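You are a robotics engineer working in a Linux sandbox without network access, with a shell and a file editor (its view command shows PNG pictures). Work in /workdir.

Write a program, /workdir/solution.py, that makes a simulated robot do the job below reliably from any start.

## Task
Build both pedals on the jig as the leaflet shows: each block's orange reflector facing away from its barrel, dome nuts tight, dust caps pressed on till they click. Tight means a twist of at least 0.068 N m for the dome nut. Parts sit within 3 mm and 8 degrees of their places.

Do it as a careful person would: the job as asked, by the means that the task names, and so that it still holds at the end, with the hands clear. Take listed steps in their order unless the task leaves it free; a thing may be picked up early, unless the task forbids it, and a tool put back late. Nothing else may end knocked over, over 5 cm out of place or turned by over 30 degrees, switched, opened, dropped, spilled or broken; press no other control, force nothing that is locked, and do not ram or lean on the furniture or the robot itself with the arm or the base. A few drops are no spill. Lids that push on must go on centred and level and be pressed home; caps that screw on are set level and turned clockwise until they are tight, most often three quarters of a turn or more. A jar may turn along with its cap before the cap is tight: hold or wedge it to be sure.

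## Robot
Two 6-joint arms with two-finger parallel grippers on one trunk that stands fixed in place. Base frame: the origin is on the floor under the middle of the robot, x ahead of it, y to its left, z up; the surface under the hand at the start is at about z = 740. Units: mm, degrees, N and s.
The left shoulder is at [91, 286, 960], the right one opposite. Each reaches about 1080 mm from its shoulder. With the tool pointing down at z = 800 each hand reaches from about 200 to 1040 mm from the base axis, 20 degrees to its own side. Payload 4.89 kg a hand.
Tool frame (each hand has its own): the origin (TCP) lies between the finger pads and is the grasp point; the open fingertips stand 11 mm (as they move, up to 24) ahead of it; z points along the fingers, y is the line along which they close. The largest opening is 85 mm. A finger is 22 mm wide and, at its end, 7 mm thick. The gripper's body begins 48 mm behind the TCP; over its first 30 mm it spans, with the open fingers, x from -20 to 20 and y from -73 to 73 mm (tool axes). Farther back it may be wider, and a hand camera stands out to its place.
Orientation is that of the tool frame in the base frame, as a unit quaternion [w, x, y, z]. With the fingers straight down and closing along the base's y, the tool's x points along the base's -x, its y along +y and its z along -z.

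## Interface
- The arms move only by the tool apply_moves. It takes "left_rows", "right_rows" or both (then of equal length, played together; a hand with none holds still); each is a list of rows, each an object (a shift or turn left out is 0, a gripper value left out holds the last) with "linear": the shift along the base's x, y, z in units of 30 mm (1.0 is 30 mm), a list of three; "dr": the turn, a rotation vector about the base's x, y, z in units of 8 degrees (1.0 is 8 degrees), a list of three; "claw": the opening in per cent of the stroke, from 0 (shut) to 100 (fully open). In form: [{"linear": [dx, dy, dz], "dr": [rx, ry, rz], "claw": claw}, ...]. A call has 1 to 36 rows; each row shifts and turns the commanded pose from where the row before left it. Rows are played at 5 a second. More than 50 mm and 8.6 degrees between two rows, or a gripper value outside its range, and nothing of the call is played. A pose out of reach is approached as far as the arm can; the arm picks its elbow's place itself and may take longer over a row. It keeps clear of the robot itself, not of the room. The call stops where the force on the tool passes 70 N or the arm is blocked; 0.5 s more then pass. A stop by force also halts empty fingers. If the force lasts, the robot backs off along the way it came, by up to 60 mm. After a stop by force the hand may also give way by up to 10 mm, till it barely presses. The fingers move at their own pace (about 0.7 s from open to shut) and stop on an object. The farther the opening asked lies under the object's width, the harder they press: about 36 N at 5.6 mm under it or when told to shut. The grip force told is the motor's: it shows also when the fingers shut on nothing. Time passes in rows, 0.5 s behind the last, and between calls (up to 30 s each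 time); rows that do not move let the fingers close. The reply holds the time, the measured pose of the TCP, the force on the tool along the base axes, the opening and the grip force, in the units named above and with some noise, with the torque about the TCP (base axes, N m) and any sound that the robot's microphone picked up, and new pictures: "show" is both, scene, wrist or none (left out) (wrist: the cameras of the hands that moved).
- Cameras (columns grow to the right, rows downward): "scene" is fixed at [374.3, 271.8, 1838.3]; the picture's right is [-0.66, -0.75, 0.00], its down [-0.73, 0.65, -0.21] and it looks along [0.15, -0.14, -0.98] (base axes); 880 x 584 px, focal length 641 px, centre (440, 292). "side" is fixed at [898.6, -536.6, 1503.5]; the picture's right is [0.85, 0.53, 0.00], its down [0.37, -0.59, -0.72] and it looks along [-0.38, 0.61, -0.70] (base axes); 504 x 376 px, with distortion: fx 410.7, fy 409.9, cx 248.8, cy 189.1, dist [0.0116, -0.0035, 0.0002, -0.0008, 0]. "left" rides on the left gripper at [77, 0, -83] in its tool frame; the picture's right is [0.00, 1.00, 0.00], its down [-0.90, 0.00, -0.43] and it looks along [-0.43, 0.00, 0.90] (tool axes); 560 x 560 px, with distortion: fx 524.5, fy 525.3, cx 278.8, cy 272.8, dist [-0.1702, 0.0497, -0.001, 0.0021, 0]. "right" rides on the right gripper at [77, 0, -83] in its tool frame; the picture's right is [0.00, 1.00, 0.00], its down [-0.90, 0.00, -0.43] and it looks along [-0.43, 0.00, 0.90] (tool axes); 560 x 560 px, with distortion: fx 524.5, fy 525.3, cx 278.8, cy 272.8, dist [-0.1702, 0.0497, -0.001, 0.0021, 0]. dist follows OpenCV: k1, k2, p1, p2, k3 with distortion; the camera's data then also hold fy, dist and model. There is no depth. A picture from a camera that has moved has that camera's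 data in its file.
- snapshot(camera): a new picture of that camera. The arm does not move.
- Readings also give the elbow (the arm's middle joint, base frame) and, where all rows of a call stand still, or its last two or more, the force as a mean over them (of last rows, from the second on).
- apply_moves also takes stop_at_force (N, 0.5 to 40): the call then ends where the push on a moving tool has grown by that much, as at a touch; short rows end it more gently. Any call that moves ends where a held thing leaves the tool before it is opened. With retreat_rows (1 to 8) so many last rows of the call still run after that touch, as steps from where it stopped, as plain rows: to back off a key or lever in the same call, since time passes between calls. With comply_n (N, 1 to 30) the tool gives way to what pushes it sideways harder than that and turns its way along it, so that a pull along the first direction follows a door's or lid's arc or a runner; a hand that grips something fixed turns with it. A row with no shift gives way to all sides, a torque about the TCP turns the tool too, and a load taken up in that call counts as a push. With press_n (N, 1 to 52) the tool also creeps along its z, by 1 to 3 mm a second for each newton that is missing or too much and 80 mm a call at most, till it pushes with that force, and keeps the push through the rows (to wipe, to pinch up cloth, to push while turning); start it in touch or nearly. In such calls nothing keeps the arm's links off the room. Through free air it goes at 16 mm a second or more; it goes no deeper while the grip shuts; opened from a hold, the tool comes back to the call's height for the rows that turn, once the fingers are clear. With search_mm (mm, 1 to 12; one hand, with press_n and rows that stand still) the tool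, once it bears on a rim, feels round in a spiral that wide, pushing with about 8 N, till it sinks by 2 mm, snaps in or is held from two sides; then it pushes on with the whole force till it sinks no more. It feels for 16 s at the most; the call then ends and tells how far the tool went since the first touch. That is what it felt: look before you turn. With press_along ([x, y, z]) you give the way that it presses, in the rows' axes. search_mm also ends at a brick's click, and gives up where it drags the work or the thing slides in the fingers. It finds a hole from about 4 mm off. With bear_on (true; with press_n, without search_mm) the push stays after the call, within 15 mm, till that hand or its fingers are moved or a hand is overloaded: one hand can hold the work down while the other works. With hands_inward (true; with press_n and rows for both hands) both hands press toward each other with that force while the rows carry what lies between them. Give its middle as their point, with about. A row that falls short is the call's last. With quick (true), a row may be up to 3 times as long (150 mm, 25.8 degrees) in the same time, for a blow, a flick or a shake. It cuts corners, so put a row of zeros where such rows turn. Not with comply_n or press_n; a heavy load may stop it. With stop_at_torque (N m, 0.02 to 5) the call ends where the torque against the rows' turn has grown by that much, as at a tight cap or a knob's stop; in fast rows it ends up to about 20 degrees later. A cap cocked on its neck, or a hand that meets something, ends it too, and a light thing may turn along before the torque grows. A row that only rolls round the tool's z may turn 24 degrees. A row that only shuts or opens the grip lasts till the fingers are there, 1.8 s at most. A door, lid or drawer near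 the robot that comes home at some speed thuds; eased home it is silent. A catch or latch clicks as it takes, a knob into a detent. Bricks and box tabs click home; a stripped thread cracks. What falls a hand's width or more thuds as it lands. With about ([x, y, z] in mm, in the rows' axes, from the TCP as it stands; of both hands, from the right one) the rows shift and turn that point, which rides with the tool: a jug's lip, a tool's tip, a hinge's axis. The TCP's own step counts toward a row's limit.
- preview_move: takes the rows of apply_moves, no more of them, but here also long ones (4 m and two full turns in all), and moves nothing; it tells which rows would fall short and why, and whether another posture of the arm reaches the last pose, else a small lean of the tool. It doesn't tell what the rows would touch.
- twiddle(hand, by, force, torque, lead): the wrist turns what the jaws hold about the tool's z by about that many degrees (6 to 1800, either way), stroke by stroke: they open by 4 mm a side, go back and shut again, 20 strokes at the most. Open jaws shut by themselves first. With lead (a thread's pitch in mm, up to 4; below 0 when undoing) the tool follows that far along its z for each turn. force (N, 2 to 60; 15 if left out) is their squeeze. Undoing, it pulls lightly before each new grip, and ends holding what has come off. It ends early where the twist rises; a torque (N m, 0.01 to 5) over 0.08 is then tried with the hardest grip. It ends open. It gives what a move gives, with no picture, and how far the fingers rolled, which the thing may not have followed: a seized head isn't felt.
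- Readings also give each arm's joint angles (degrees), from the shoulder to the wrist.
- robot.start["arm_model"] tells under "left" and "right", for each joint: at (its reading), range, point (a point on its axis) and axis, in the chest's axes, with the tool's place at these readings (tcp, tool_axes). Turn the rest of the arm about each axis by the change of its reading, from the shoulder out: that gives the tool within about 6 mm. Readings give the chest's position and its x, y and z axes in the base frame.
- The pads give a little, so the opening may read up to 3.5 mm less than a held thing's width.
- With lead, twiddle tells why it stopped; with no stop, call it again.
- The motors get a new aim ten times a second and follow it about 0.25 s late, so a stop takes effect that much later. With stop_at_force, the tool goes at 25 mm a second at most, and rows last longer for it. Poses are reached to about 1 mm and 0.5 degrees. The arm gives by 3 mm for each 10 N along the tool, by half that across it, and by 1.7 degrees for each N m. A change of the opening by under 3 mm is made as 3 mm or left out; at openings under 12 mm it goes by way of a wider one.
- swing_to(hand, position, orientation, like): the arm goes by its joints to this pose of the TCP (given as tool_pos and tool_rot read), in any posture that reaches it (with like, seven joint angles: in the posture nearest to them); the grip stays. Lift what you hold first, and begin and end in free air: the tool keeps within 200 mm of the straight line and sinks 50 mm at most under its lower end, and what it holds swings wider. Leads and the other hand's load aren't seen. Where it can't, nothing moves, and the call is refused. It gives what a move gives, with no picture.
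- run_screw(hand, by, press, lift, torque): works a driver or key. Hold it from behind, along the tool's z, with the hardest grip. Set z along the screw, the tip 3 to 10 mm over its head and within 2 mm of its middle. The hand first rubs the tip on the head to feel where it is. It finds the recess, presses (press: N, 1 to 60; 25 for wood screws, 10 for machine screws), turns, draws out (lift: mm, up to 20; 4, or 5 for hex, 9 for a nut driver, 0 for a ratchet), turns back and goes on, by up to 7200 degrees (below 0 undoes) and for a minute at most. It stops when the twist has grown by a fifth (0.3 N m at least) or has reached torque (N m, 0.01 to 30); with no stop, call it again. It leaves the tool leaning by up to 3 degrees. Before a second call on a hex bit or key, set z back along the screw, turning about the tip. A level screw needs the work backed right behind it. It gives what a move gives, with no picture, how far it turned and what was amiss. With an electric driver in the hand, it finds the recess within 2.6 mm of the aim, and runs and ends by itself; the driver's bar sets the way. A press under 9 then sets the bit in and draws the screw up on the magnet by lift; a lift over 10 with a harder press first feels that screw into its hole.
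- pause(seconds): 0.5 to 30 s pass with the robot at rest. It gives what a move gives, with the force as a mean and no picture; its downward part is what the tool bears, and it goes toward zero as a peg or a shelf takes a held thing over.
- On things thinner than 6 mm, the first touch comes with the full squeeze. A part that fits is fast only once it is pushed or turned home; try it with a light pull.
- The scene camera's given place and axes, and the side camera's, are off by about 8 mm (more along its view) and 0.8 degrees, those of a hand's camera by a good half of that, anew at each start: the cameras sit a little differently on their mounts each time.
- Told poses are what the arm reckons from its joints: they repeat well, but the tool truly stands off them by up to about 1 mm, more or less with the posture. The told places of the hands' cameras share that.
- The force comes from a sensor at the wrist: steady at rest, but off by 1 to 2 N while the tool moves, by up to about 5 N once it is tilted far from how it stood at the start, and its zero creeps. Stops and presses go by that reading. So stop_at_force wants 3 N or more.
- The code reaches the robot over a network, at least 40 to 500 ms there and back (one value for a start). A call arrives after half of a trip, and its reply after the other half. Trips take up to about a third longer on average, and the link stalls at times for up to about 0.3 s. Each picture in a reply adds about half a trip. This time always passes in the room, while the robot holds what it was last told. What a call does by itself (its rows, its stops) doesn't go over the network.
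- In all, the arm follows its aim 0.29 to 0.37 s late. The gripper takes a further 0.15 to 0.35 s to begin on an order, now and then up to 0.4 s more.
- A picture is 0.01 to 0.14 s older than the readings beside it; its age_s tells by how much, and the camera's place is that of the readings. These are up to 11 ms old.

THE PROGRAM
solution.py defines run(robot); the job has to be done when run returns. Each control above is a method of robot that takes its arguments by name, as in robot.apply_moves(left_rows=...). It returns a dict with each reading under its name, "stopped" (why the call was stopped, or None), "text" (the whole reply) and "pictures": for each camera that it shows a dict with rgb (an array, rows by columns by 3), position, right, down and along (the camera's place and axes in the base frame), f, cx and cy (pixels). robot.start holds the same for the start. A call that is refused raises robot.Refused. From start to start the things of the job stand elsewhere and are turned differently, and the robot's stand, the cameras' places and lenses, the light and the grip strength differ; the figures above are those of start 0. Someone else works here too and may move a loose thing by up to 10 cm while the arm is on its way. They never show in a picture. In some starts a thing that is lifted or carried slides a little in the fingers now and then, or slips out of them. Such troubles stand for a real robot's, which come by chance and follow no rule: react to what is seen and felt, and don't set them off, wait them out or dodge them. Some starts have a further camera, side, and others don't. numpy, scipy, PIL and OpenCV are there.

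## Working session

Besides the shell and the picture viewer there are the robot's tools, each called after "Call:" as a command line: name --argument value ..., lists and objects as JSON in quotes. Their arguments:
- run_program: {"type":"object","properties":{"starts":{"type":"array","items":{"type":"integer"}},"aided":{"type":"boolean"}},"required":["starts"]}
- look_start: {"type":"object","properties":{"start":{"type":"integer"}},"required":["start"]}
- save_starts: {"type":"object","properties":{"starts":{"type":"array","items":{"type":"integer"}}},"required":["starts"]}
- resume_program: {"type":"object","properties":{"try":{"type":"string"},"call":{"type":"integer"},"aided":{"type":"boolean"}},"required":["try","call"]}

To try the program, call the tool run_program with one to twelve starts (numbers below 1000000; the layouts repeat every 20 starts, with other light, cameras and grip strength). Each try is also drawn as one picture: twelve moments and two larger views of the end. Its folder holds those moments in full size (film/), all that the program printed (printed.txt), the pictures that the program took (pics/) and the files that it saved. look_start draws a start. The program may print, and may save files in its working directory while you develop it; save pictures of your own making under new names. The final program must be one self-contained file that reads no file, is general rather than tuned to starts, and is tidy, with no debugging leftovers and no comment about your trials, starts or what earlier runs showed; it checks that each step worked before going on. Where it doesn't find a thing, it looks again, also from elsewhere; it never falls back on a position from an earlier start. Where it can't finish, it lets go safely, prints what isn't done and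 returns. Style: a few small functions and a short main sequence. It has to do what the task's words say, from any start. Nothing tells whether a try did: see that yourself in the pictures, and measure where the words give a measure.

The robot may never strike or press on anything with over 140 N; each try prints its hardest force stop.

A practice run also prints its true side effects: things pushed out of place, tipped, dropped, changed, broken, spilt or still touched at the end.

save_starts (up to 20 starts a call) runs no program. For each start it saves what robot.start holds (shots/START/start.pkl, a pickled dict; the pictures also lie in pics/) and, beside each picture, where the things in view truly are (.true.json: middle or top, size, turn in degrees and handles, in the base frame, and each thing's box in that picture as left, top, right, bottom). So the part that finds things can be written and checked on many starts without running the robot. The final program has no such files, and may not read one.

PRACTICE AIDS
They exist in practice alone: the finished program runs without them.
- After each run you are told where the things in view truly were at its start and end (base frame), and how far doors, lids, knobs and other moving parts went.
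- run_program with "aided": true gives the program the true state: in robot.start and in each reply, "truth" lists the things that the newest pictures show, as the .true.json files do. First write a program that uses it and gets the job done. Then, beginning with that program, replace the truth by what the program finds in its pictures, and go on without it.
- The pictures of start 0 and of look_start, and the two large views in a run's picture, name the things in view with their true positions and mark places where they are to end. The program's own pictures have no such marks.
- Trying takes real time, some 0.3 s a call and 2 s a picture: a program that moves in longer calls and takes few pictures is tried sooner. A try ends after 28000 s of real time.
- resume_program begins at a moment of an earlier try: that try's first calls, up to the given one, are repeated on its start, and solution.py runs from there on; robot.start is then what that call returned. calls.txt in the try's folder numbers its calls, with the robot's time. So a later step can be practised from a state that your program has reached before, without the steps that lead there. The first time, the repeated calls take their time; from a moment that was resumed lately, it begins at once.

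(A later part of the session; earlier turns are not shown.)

View /workdir/dev/leaf.png

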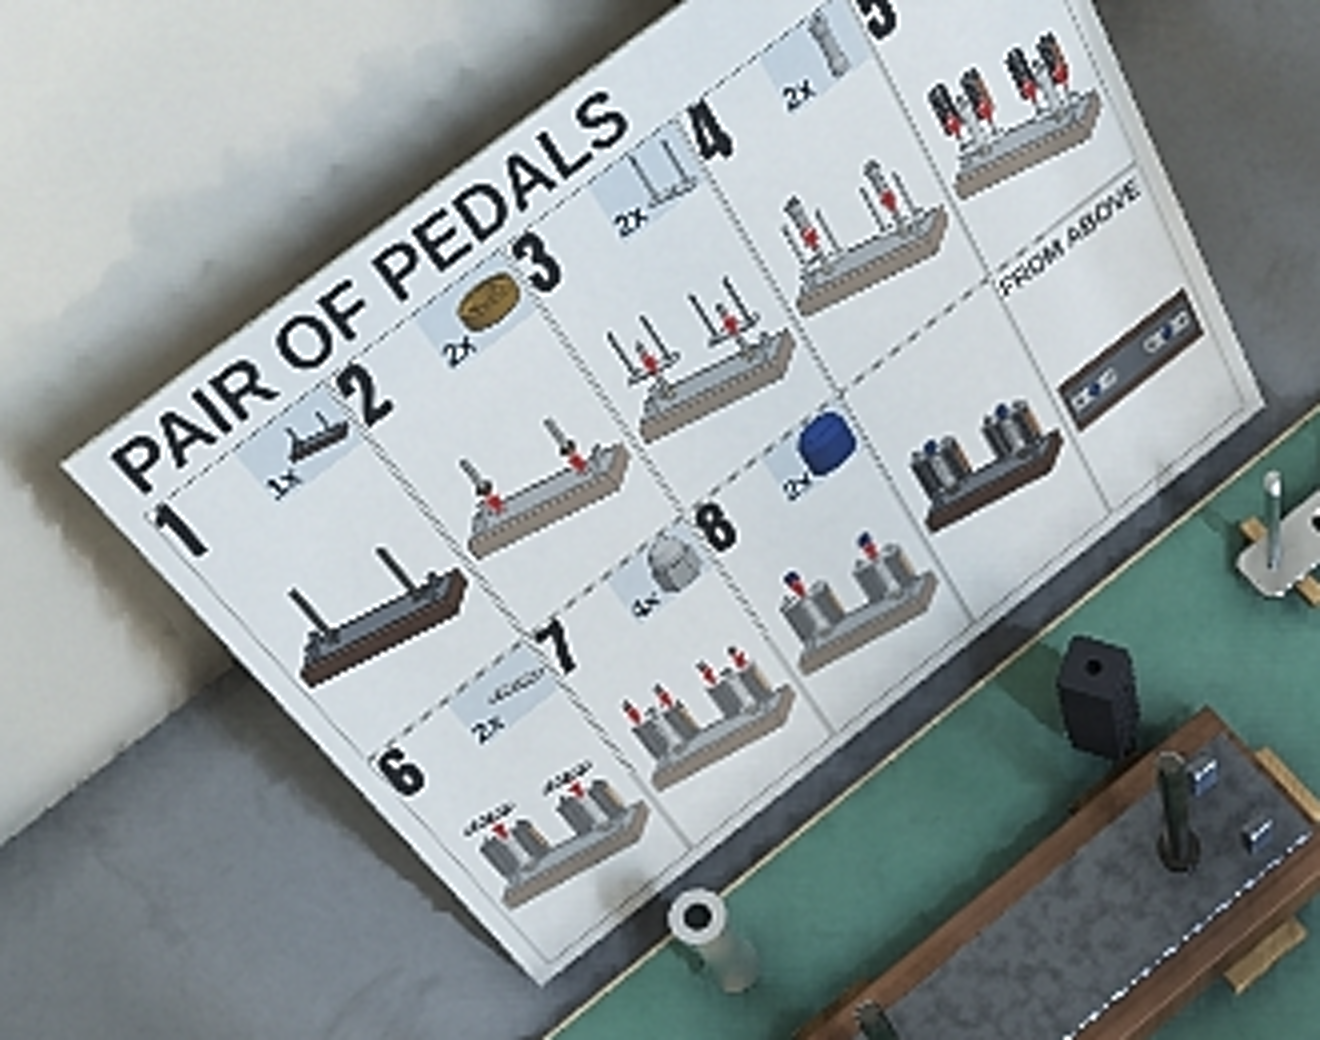

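View /workdir/dev/sc0.png

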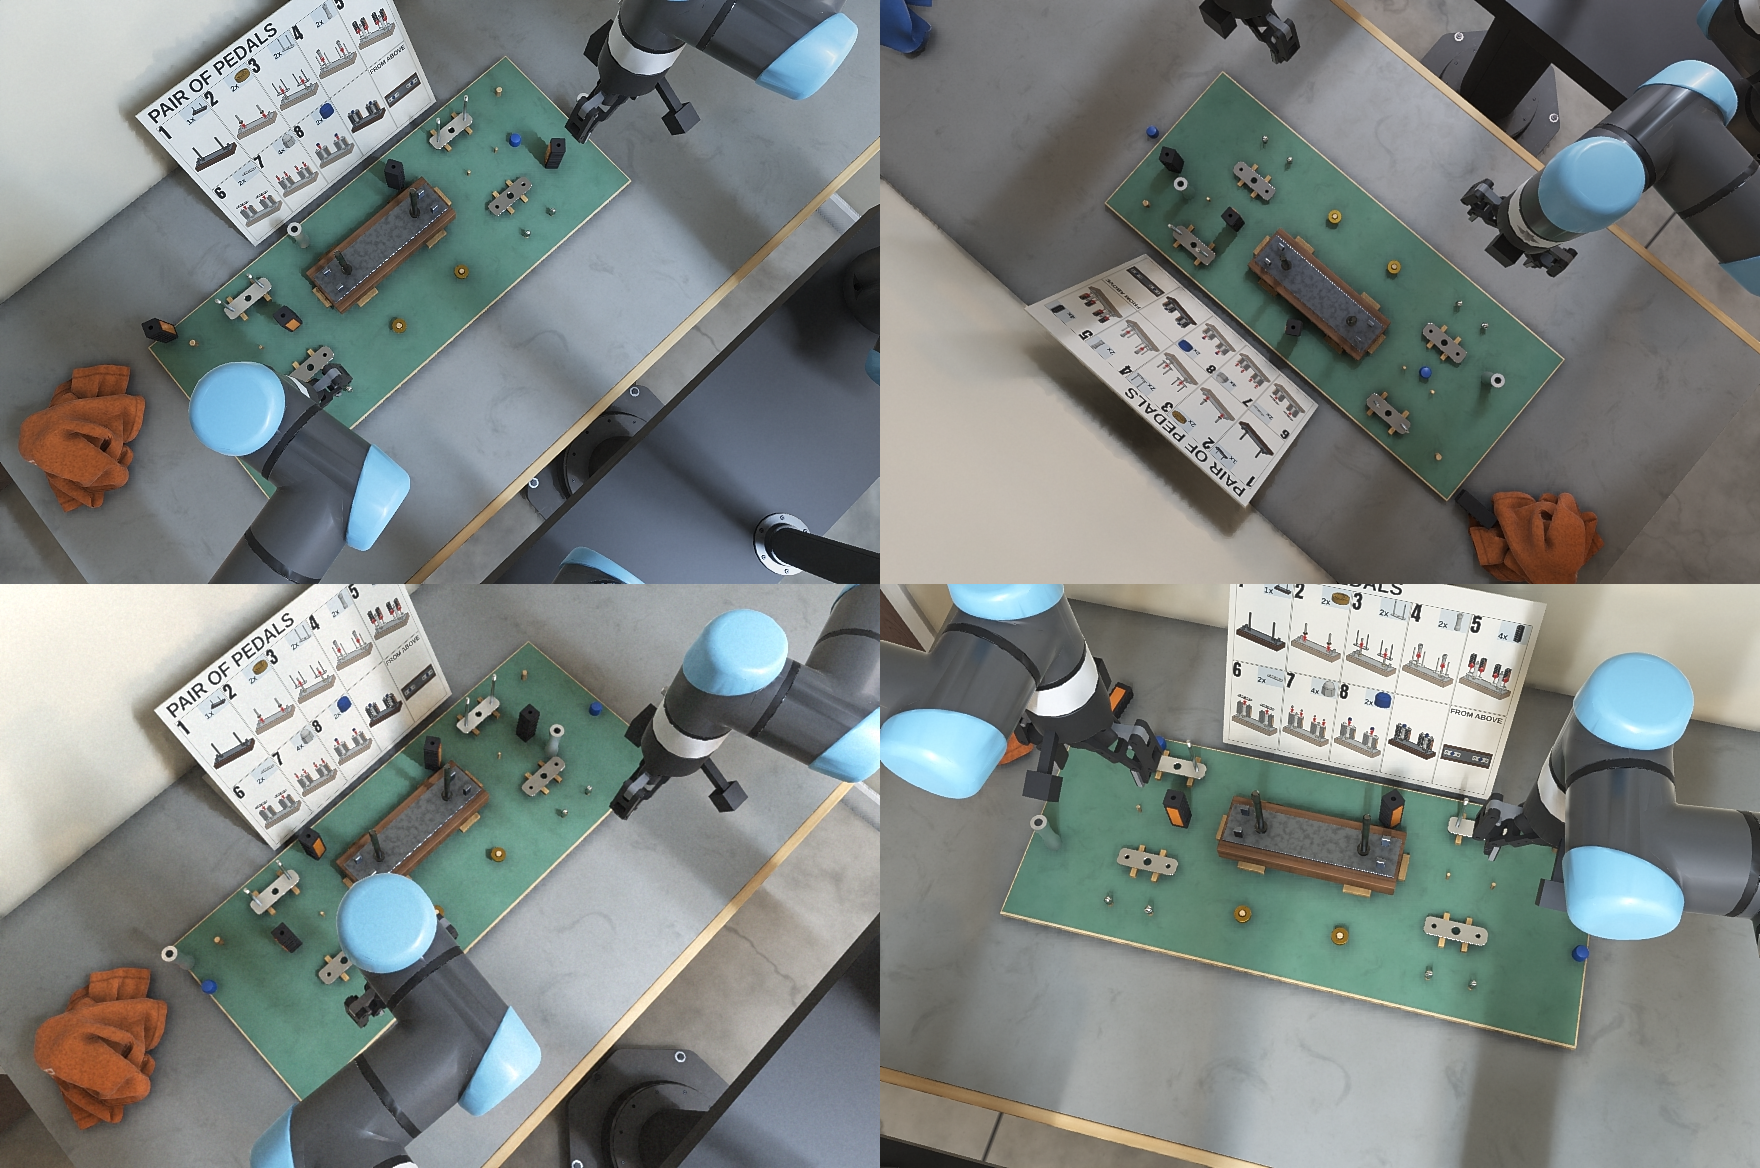

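```bash
cd /workdir; python3 -c "
import json,pickle,glob
for s in range(20):
    d=pickle.load(open(f'shots/{s}/start.pkl','rb'))
    t=json.load(open(f'shots/{s}/pics/000_scene.true.json'))['things']
    print(s,list(d['pictures']),d['left_tool_pos'],d['left_tool_rot'],d['right_tool_pos'],d['right_tool_rot'],d['chest position'], d['pictures']['left']['f'],d['pictures']['left']['rgb'].shape)
    by={}
    for x in t: by.setdefault(x['name'],[]).append((*[int(c) for c in x['centre']],int(x['yaw']))+((x['tilt'],) if x['tilt'] else ()))
    print('   ','; '.join(k.split()[0][:5]+k.split()[1][:3]+' '+' '.join(','.join(map(str,a)) for a in v) for k,v in by.items()))
"
```

```text
0 ['scene', 'right', 'left', 'side'] [511.3, 387.6, 1009.6] [0.0, 0.0, 1.0, 0.0] [540.6, -148.5, 1070.3] [0.0, 0.0, 1.0, 0.0] [0.0, 0.1, 959.9] 524.5 (560, 560, 3)
    ballbea 556,214,764,-90 556,74,764,-90; innerpla 761,374,806,-90 761,-86,806,-90; pedalbar 780,241,790,-111 636,-280,776,-47; outerpla 601,369,764,-90 601,-81,764,-90; rubbeblo 681,344,790,180 804,512,790,-106 755,50,790,-59 601,-182,790,48; domenut 531,344,768,-90 531,404,768,-90 531,-56,768,-90; dustcap 612,514,763,-109
1 ['scene', 'right', 'left', 'side'] [584.1, 194.7, 1090.0] [0.0, 0.0, 1.0, 0.0] [593.1, -226.6, 1103.4] [-0.001, 0.0, 1.0, 0.0] [-0.1, 0.0, 960.1] 524.5 (560, 560, 3)
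    ballbea 656,114,764,-90 656,-26,764,-90; innerpla 861,274,806,-90 861,-186,806,-90; pedalbar 698,369,790,84 795,-258,790,178; outerpla 701,269,764,-90 701,-181,764,-90; rubbeblo 855,51,790,-59 888,500,753,39,88 781,-156,790,180 772,-310,790,-65; domenut 631,244,768,-90 631,304,768,-90 631,-156,768,-90; dustcap 763,278,763,101
2 ['scene', 'right', 'left', 'side'] [575.4, 237.1, 1013.6] [0.0, 0.0, 1.0, 0.0] [539.5, -152.5, 1007.1] [0.0, 0.0, 1.0, 0.0] [-0.0, -0.0, 959.8] 524.5 (560, 560, 3)
    ballbea 656,114,764,-90 656,-26,764,-90; innerpla 861,274,806,-90 861,-186,806,-90; pedalbar 872,447,790,143 727,-228,790,174; outerpla 701,269,764,-90 701,-181,764,-90; rubbeblo 870,181,790,-166 781,309,790,90 852,-67,790,-146 781,-221,790,-90; domenut 631,244,768,-90 631,304,768,-90 631,-156,768,-90; dustcap 816,445,763,-37
3 ['scene', 'right', 'left', 'side'] [582.7, 247.5, 1080.4] [0.0, 0.0, 1.0, 0.0] [591.9, -222.9, 1064.7] [0.0, 0.0, 1.0, 0.0] [0.0, -0.0, 959.8] 524.5 (560, 560, 3)
    ballbea 556,114,764,-90 556,-26,764,-90; innerpla 761,274,806,-90 761,-186,806,-90; pedalbar 601,415,790,-110 657,-358,790,161; outerpla 601,269,764,-90 601,-181,764,-90; rubbeblo 681,244,790,-180 850,409,752,-101,90 751,-57,790,-134 776,-398,776,-167; domenut 531,244,768,-90 531,304,768,-90 531,-156,768,-90; dustcap 795,315,763,113
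4 ['scene', 'right', 'left', 'side'] [509.5, 232.1, 1033.0] [0.001, 0.001, 1.0, -0.001] [586.2, -208.1, 1026.8] [0.0, 0.0, 1.0, 0.0] [0.0, -0.0, 960.0] 524.5 (560, 560, 3)
    ballbea 506,114,764,-90 506,-26,764,-90; innerpla 711,274,806,-90 711,-186,806,-90; pedalbar 720,451,790,17 711,-323,790,165; outerpla 551,269,764,-90 551,-181,764,-90; rubbeblo 599,229,790,-95 642,297,790,-37 631,-156,790,-180 564,-358,790,152; domenut 481,244,768,-90 481,304,768,-90 481,-156,768,-90; dustcap 594,429,763,135
5 ['scene', 'right', 'left', 'side'] [691.9, 409.8, 1049.5] [0.001, 0.0, 1.0, 0.0] [546.6, -127.6, 1103.1] [0.001, 0.001, 1.0, 0.0] [0.0, 0.1, 959.8] 524.5 (560, 560, 3)
    ballbea 606,164,764,-90 606,24,764,-90; innerpla 811,324,806,-90 811,-136,806,-90; pedalbar 881,465,776,-121 657,-196,790,-26; outerpla 651,319,764,-90 651,-131,764,-90; rubbeblo 794,259,790,-118 803,498,790,117 731,-106,790,-180 756,-218,790,-59; domenut 581,294,768,-90 581,354,768,-90 581,-106,768,-90; dustcap 665,444,763,29
6 ['scene', 'right', 'left', 'side'] [598.0, 203.1, 1060.8] [0.0, 0.0, 1.0, 0.001] [661.1, -284.1, 1086.9] [0.0, 0.0, 1.0, 0.0] [0.0, -0.2, 960.0] 524.5 (560, 560, 3)
    ballbea 656,114,764,-90 656,-26,764,-90; innerpla 861,274,806,-90 861,-186,806,-90; pedalbar 862,444,790,113 839,-392,776,31; outerpla 701,269,764,-90 701,-181,764,-90; rubbeblo 781,244,790,180 786,502,752,175,90 856,126,790,-173 729,-382,776,-71; domenut 631,244,768,-90 631,304,768,-90 631,-156,768,-90; dustcap 787,362,763,159
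7 ['scene', 'right', 'left', 'side'] [639.0, 466.0, 1082.0] [-0.001, 0.001, 1.0, 0.0] [550.0, -109.0, 1047.5] [0.0, 0.0, 1.0, 0.001] [0.1, 0.0, 959.9] 524.5 (560, 560, 3)
    ballbea 506,214,764,-90 506,74,764,-90; innerpla 711,374,806,-90 711,-86,806,-90; pedalbar 575,508,790,-83 642,-233,790,-57; outerpla 551,369,764,-90 551,-81,764,-90; rubbeblo 631,344,790,180 755,409,790,21 631,-56,790,180 660,-182,790,16; domenut 481,344,768,-90 481,404,768,-90 481,-56,768,-90; dustcap 689,544,763,-101
8 ['scene', 'right', 'left', 'side'] [576.4, 294.5, 1068.2] [0.0, 0.0, 1.0, -0.001] [541.3, -145.9, 1092.6] [0.0, 0.0, 1.0, 0.0] [0.1, 0.1, 959.8] 524.5 (560, 560, 3)
    ballbea 656,114,764,-90 656,-26,764,-90; innerpla 861,274,806,-90 861,-186,806,-90; pedalbar 873,440,790,94 829,-265,790,37; outerpla 701,269,764,-90 701,-181,764,-90; rubbeblo 781,244,790,-180 778,439,790,22 864,40,790,-21 797,-391,776,-141; domenut 631,244,768,-90 631,304,768,-90 631,-156,768,-90; dustcap 926,419,749,-55
9 ['scene', 'right', 'left', 'side'] [546.2, 315.4, 1013.5] [0.0, 0.0, 1.0, 0.0] [523.9, -199.0, 1084.3] [-0.001, 0.0, 1.0, 0.001] [0.1, 0.1, 960.2] 524.5 (560, 560, 3)
    ballbea 606,164,764,-90 606,24,764,-90; innerpla 811,324,806,-90 811,-136,806,-90; pedalbar 839,491,790,-91 743,-239,790,-132; outerpla 651,319,764,-90 651,-131,764,-90; rubbeblo 805,111,790,-9 879,353,776,-125 803,-31,790,-76 688,-227,790,-104; domenut 581,294,768,-90 581,354,768,-90 581,-106,768,-90; dustcap 876,403,749,34
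10 ['scene', 'right', 'left', 'side'] [666.9, 423.5, 1039.7] [0.0, -0.001, 1.0, 0.0] [550.7, -104.6, 1092.6] [0.001, 0.0, 1.0, 0.001] [0.0, 0.2, 959.9] 524.5 (560, 560, 3)
    ballbea 556,214,764,-90 556,74,764,-90; innerpla 761,374,806,-90 761,-86,806,-90; pedalbar 703,476,790,-82 638,-106,790,70; outerpla 601,369,764,-90 601,-81,764,-90; rubbeblo 681,344,790,-180 739,547,790,-27 681,-56,790,-180 660,-294,776,11; domenut 531,344,768,-90 531,404,768,-90 531,-56,768,-90; dustcap 831,503,749,-178
11 ['scene', 'right', 'left', 'side'] [528.3, 187.0, 1043.5] [0.0, 0.0, 1.0, 0.0] [632.0, -261.6, 1004.4] [0.0, 0.0, 1.0, 0.0] [-0.0, 0.0, 960.1] 524.5 (560, 560, 3)
    ballbea 556,64,764,-90 556,-76,764,-90; innerpla 761,224,806,-90 761,-236,806,-90; pedalbar 829,307,776,71 732,-392,790,-69; outerpla 601,219,764,-90 601,-231,764,-90; rubbeblo 744,149,790,-115 838,431,752,136,90 681,-206,790,-180 611,-360,790,-61; domenut 531,194,768,-90 531,254,768,-90 531,-206,768,-90; dustcap 677,360,763,-136
12 ['scene', 'right', 'left', 'side'] [609.8, 345.5, 1068.1] [0.0, 0.0, 1.0, 0.0] [551.2, -101.3, 1019.9] [0.0, 0.0, 1.0, 0.0] [0.1, 0.0, 960.0] 524.5 (560, 560, 3)
    ballbea 656,264,764,-90 656,124,764,-90; innerpla 861,424,806,-90 861,-36,806,-90; pedalbar 888,542,790,59 832,-112,790,-47; outerpla 701,419,764,-90 701,-31,764,-90; rubbeblo 843,201,790,140 767,588,790,107 859,78,790,-161 769,-157,790,8; domenut 631,394,768,-90 631,454,768,-90 631,-6,768,-90; dustcap 901,430,763,80
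13 ['scene', 'right', 'left', 'side'] [663.8, 257.1, 1082.0] [0.0, 0.0, 1.0, 0.0] [535.1, -167.7, 1049.8] [0.0, 0.0, 1.0, 0.0] [-0.0, -0.1, 960.0] 524.5 (560, 560, 3)
    ballbea 506,114,764,-90 506,-26,764,-90; innerpla 711,274,806,-90 711,-186,806,-90; pedalbar 656,431,790,95 674,-328,790,-176; outerpla 551,269,764,-90 551,-181,764,-90; rubbeblo 694,194,790,-91 599,450,790,-11 631,-156,790,-180 603,-266,790,92; domenut 481,244,768,-90 481,304,768,-90 481,-156,768,-90; dustcap 541,399,763,155
14 ['scene', 'right', 'left', 'side'] [607.6, 394.9, 1053.1] [0.001, 0.0, 1.0, 0.0] [540.1, -151.4, 1110.4] [0.0, 0.0, 1.0, 0.0] [-0.0, -0.2, 959.9] 524.5 (560, 560, 3)
    ballbea 556,214,764,-90 556,74,764,-90; innerpla 761,374,806,-90 761,-86,806,-90; pedalbar 799,415,790,178 736,-157,790,-77; outerpla 601,369,764,-90 601,-81,764,-90; rubbeblo 681,344,790,180 797,541,790,133 753,68,790,-167 606,-202,790,-92; domenut 531,344,768,-90 531,404,768,-90 531,-56,768,-90; dustcap 681,452,763,94
15 ['scene', 'right', 'left', 'side'] [502.2, 249.5, 1047.5] [0.001, 0.0, 1.0, 0.0] [577.5, -201.6, 1097.2] [0.0, 0.0, 1.0, 0.0] [-0.2, 0.1, 959.8] 524.5 (560, 560, 3)
    ballbea 656,164,764,-90 656,24,764,-90; innerpla 861,324,806,-90 861,-136,806,-90; pedalbar 712,419,790,-79 722,-291,790,-161; outerpla 701,319,764,-90 701,-131,764,-90; rubbeblo 855,168,790,-154 894,418,790,118 781,-106,790,180 826,-313,790,-16; domenut 631,294,768,-90 631,354,768,-90 631,-106,768,-90; dustcap 702,488,763,-89
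16 ['scene', 'right', 'left', 'side'] [532.8, 346.5, 1080.2] [0.0, 0.0, 1.0, 0.0] [616.1, -94.6, 1009.0] [0.0, 0.0, 1.0, 0.0] [0.0, 0.0, 960.0] 524.5 (560, 560, 3)
    ballbea 656,264,764,-90 656,124,764,-90; innerpla 861,424,806,-90 861,-36,806,-90; pedalbar 891,478,790,157 798,-67,790,104; outerpla 701,419,764,-90 701,-31,764,-90; rubbeblo 864,132,790,-100 755,595,790,-154 869,249,790,96 805,-119,790,-147; domenut 631,394,768,-90 631,454,768,-90 631,-6,768,-90; dustcap 830,534,763,-16
17 ['scene', 'right', 'left', 'side'] [645.4, 314.6, 1045.3] [0.0, 0.0, 1.0, 0.0] [593.7, -198.0, 1034.7] [0.0, 0.0, 1.0, 0.0] [0.1, -0.0, 960.0] 524.5 (560, 560, 3)
    ballbea 606,164,764,-90 606,24,764,-90; innerpla 811,324,806,-90 811,-136,806,-90; pedalbar 704,421,790,12 702,-260,790,-76; outerpla 651,319,764,-90 651,-131,764,-90; rubbeblo 731,294,790,-180 759,420,790,28 791,80,790,-14 741,-209,790,-88; domenut 581,294,768,-90 581,354,768,-90 581,-106,768,-90; dustcap 1043,491,749,-94
18 ['scene', 'right', 'left', 'side'] [556.4, 255.5, 1092.6] [0.001, 0.0, 1.0, 0.0] [526.7, -190.7, 1045.3] [0.0, 0.0, 1.0, 0.0] [0.1, 0.2, 960.0] 524.5 (560, 560, 3)
    ballbea 606,114,764,-90 606,-26,764,-90; innerpla 811,274,806,-90 811,-186,806,-90; pedalbar 857,330,790,96 792,-252,790,-81; outerpla 651,269,764,-90 651,-181,764,-90; rubbeblo 731,244,790,180 732,374,790,-119 731,-156,790,180 714,-397,776,58; domenut 581,244,768,-90 581,304,768,-90 581,-156,768,-90; dustcap 652,419,763,-144
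19 ['scene', 'right', 'left', 'side'] [531.0, 312.3, 1043.8] [-0.001, 0.0, 1.0, 0.0] [557.7, -51.4, 1059.8] [0.0, 0.0, 1.0, 0.0] [-0.0, -0.0, 960.0] 524.5 (560, 560, 3)
    ballbea 656,264,764,-90 656,124,764,-90; innerpla 861,424,806,-90 861,-36,806,-90; pedalbar 877,228,790,53 730,-192,790,89; outerpla 701,419,764,-90 701,-31,764,-90; rubbeblo 781,394,790,180 769,594,790,-46 846,57,790,177 776,-243,776,-88; domenut 631,394,768,-90 631,454,768,-90 631,-6,768,-90; dustcap 765,475,763,151
```

View /workdir/dev/sc4.png

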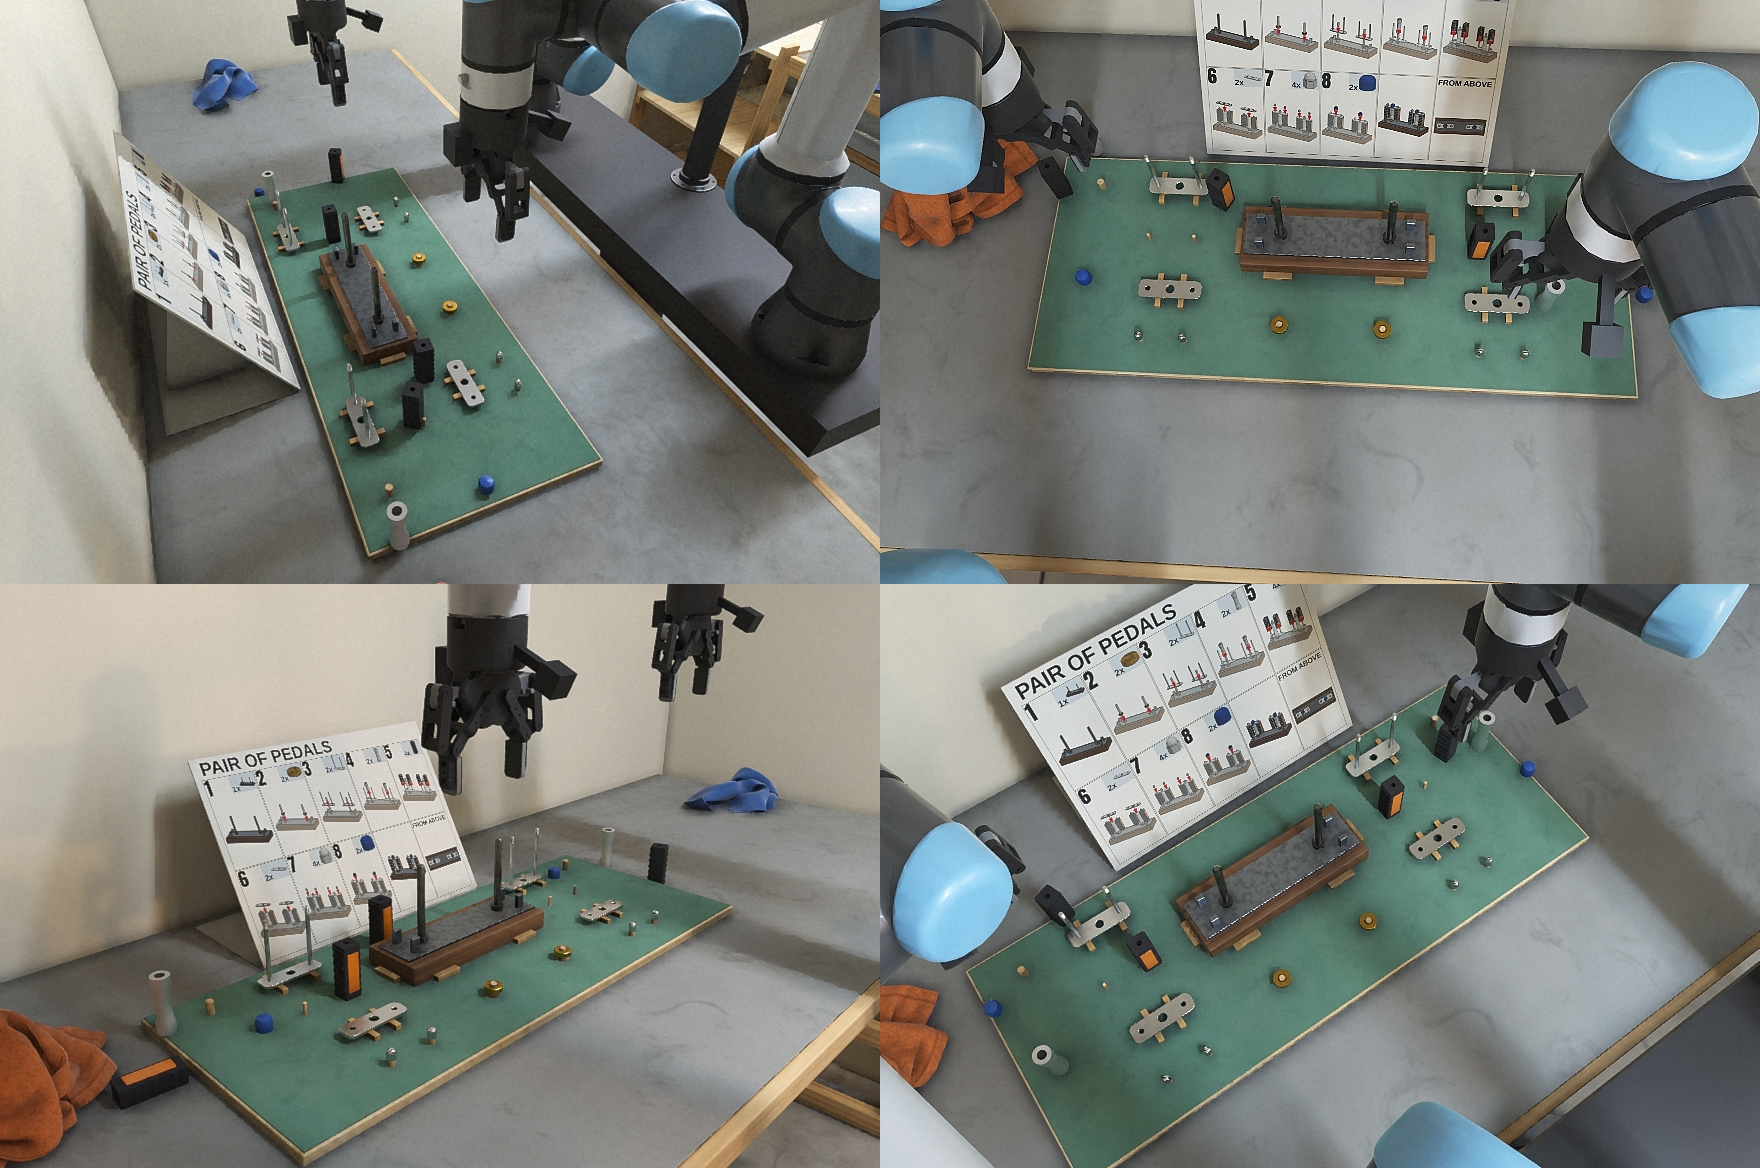

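View /workdir/dev/sc8.png

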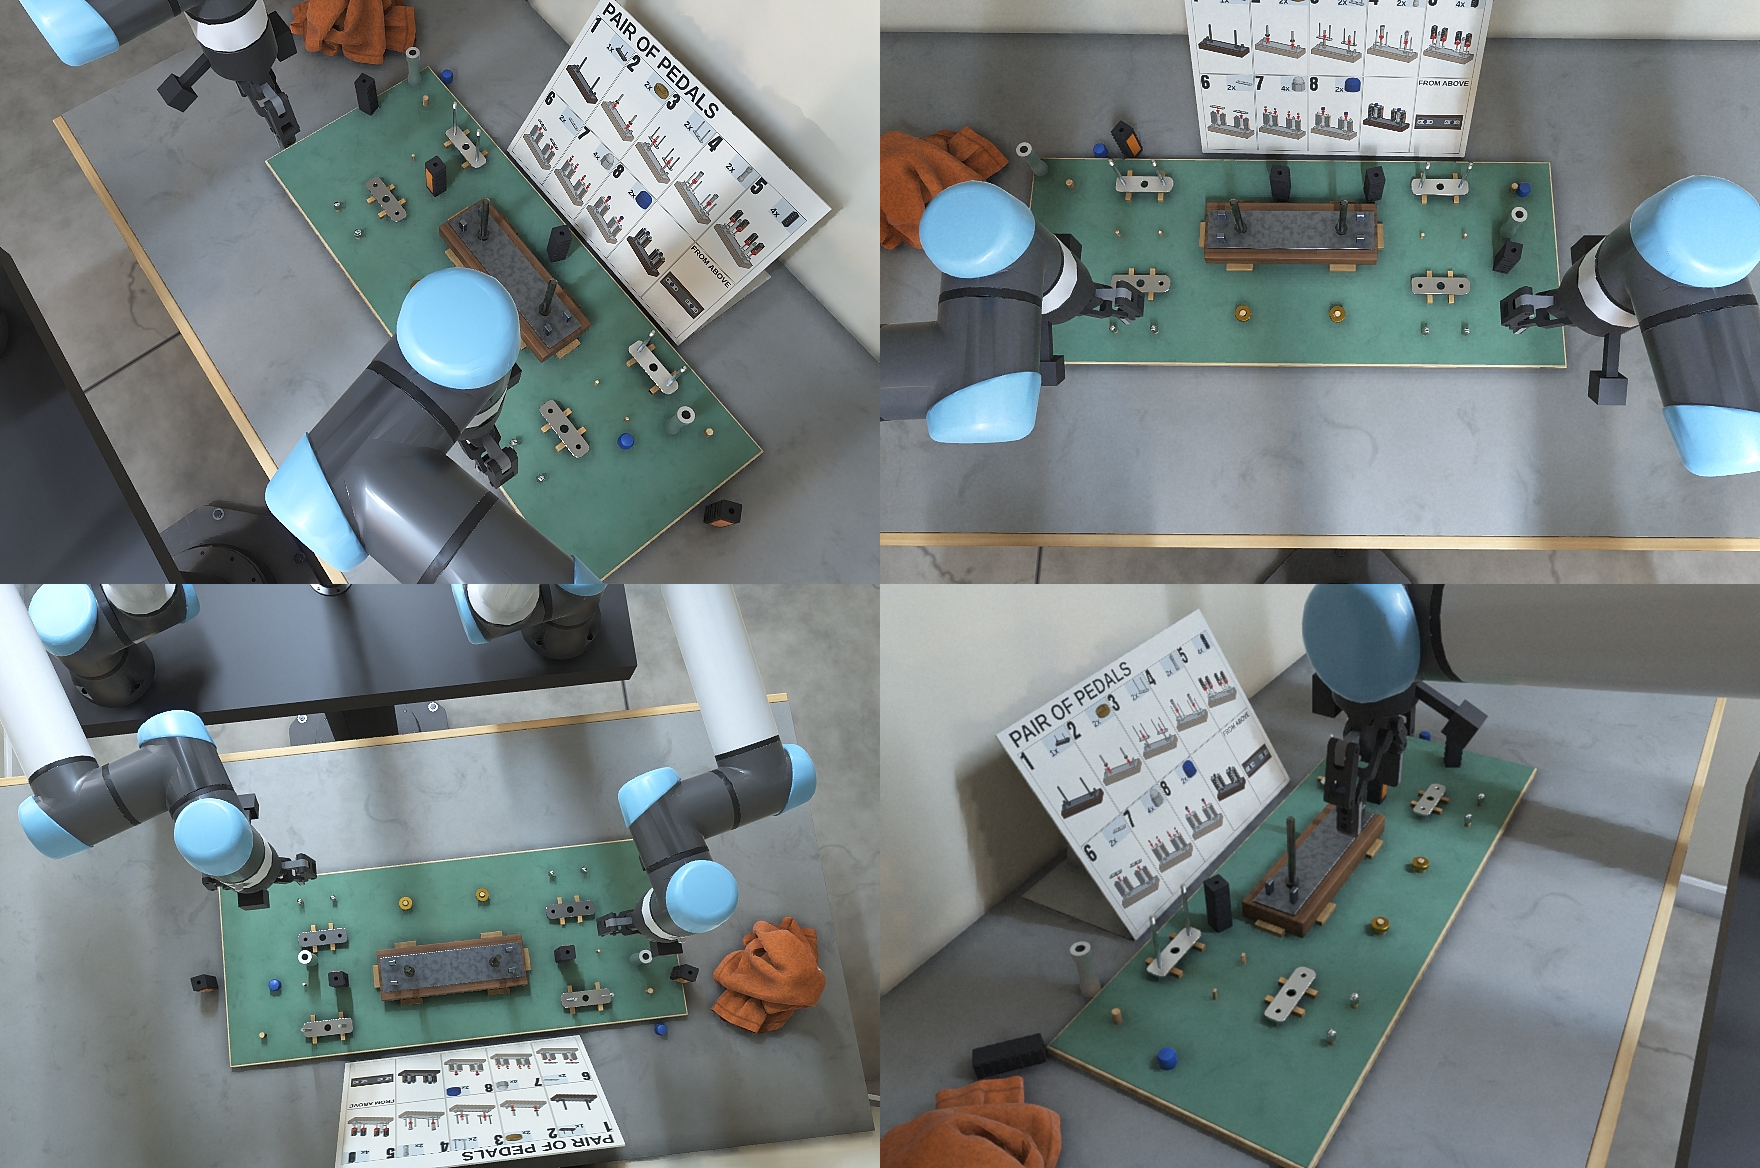

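View /workdir/dev/sc12.png

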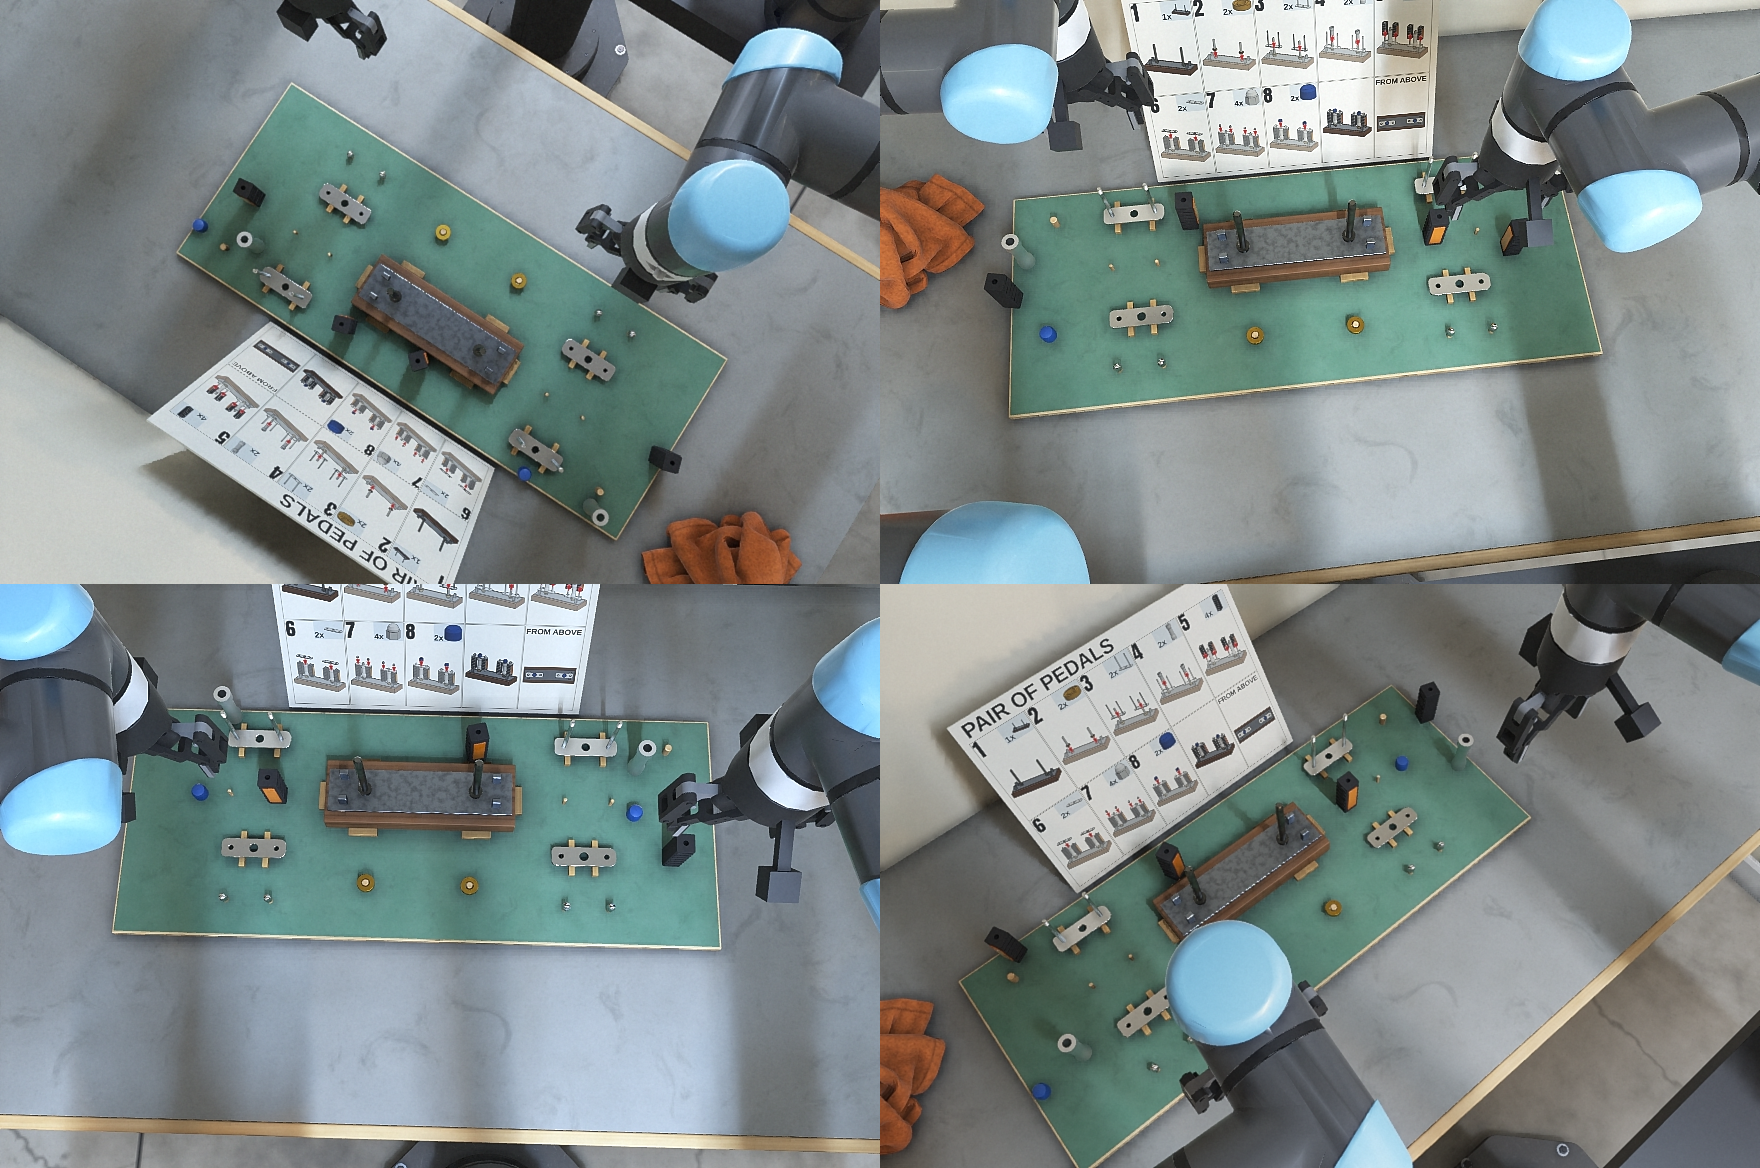

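View /workdir/dev/sc16.png

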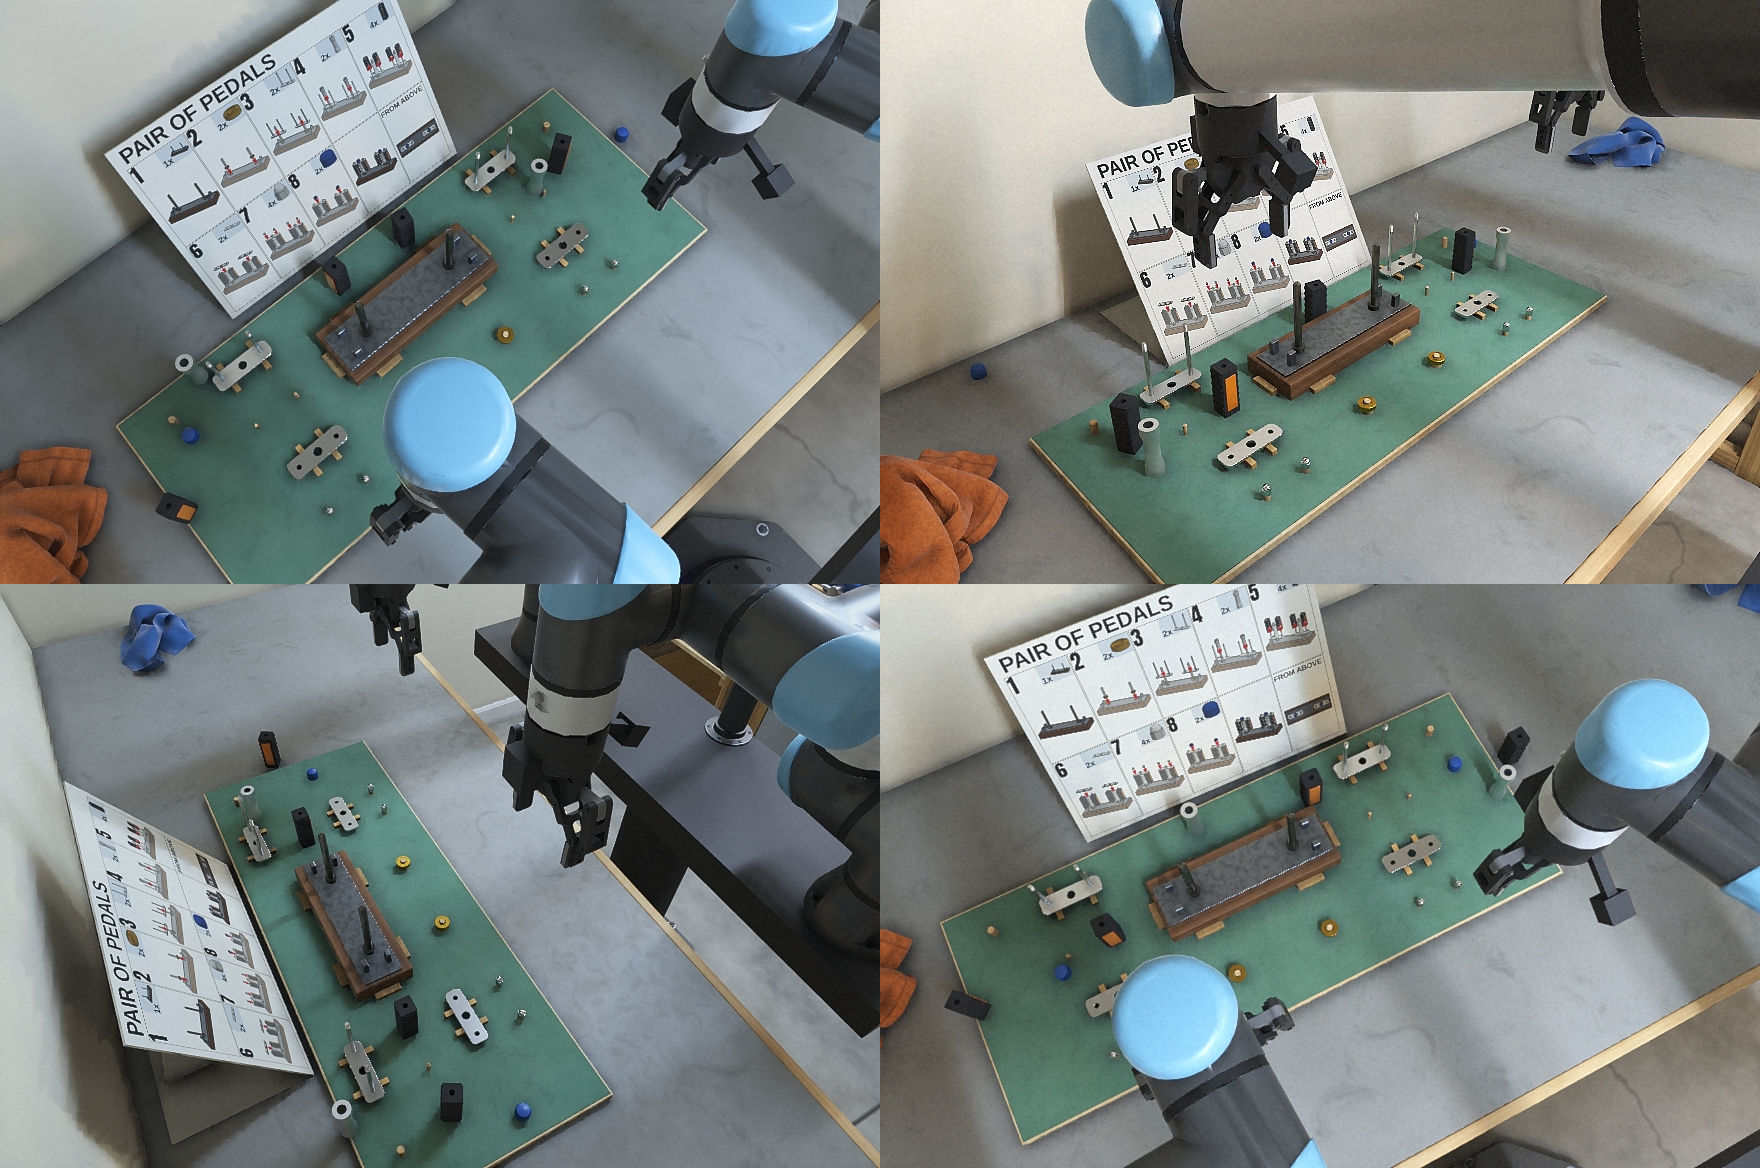

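```bash
cd /workdir; cat > dev/base.py <<'E'
import numpy as np, cv2, pickle, time
from scipy.spatial.transform import Rotation as Rot

def quat_to_mat(q): return Rot.from_quat([q[1],q[2],q[3],q[0]]).as_matrix()
def Rz(d): return Rot.from_euler('z',d,degrees=True).as_matrix()
def Ry(d): return Rot.from_euler('y',d,degrees=True).as_matrix()
def Rx(d): return Rot.from_euler('x',d,degrees=True).as_matrix()
DOWN=np.diag([-1.,1,-1])
class Arm:
    def __init__(s,robot,side):
        s.robot,s.side=robot,side; s.r=robot.start; s.sync()
    def sync(s):
        s.p=np.array(s.r[s.side+'_tool_pos'],float); s.R=quat_to_mat(s.r[s.side+'_tool_rot'])
    def get(s,k): return np.array(s.r[s.side+'_'+k])
    def rows(s,p,R,step=45.,turn=8.,claw=None):
        p=np.array(p,float); d=p-s.p; rv=Rot.from_matrix(R@s.R.T).as_rotvec(degrees=True)
        n=int(max(1,np.ceil(np.linalg.norm(d)/step),np.ceil(np.linalg.norm(rv)/turn)))
        row={'linear':list(d/n/30),'dr':list(rv/n/8)}
        if claw is not None: row['claw']=claw
        s.p,s.R=p,R
        return [dict(row) for _ in range(n)]
    def play(s,rows,**kw):
        show=kw.pop('show',None)
        for i in range(0,len(rows),36):
            k=dict(kw)
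            if show and i+36>=len(rows): k['show']=show
            s.r=s.robot.apply_moves(**{s.side+'_rows':rows[i:i+36]},**k)
            if s.r['stopped']: print('stopped',s.r['stopped']); break
        return s.r
    def go(s,p,R=None,step=45.,turn=8.,claw=None,still=0,**kw):
        return s.play(s.rows(p,s.R if R is None else R,step,turn,claw)+[{}]*still,**kw)
E
cat dev/base.py > solution.py; cat >> solution.py <<'E'
def run(robot):
    L=Arm(robot,'left'); R=Arm(robot,'right')
    out=[]
    def shot(a,p,Rm,name):
        r=a.go(p,Rm,still=2,show='wrist')
        print(name,r['text'])
        out.append((name,{k:v for k,v in r.items()}))
    R.go([450,-300,1050])
    shot(L,[620,230,1020],Ry(-30)@DOWN,'leaf1')
    shot(L,[620,80,1020],Ry(-30)@DOWN,'leaf2')
    shot(L,[660,220,930],DOWN,'jigL')
    shot(L,[660,70,930],DOWN,'jigR')
    shot(L,[540,230,900],Ry(-35)@DOWN,'jigside')
    shot(L,[540,214,850],DOWN,'bearing')
    shot(L,[520,374,830],DOWN,'nuts')
    shot(L,[590,374,890],DOWN,'outer')
    shot(L,[740,374,920],DOWN,'inner')
    shot(L,[612,514,880],DOWN,'cap')
    shot(L,[770,241,900],DOWN,'barrel')
    L.go([600,300,1000])
    pickle.dump(out,open('explore.pkl','wb'))
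E
```

```text
(no output)
```

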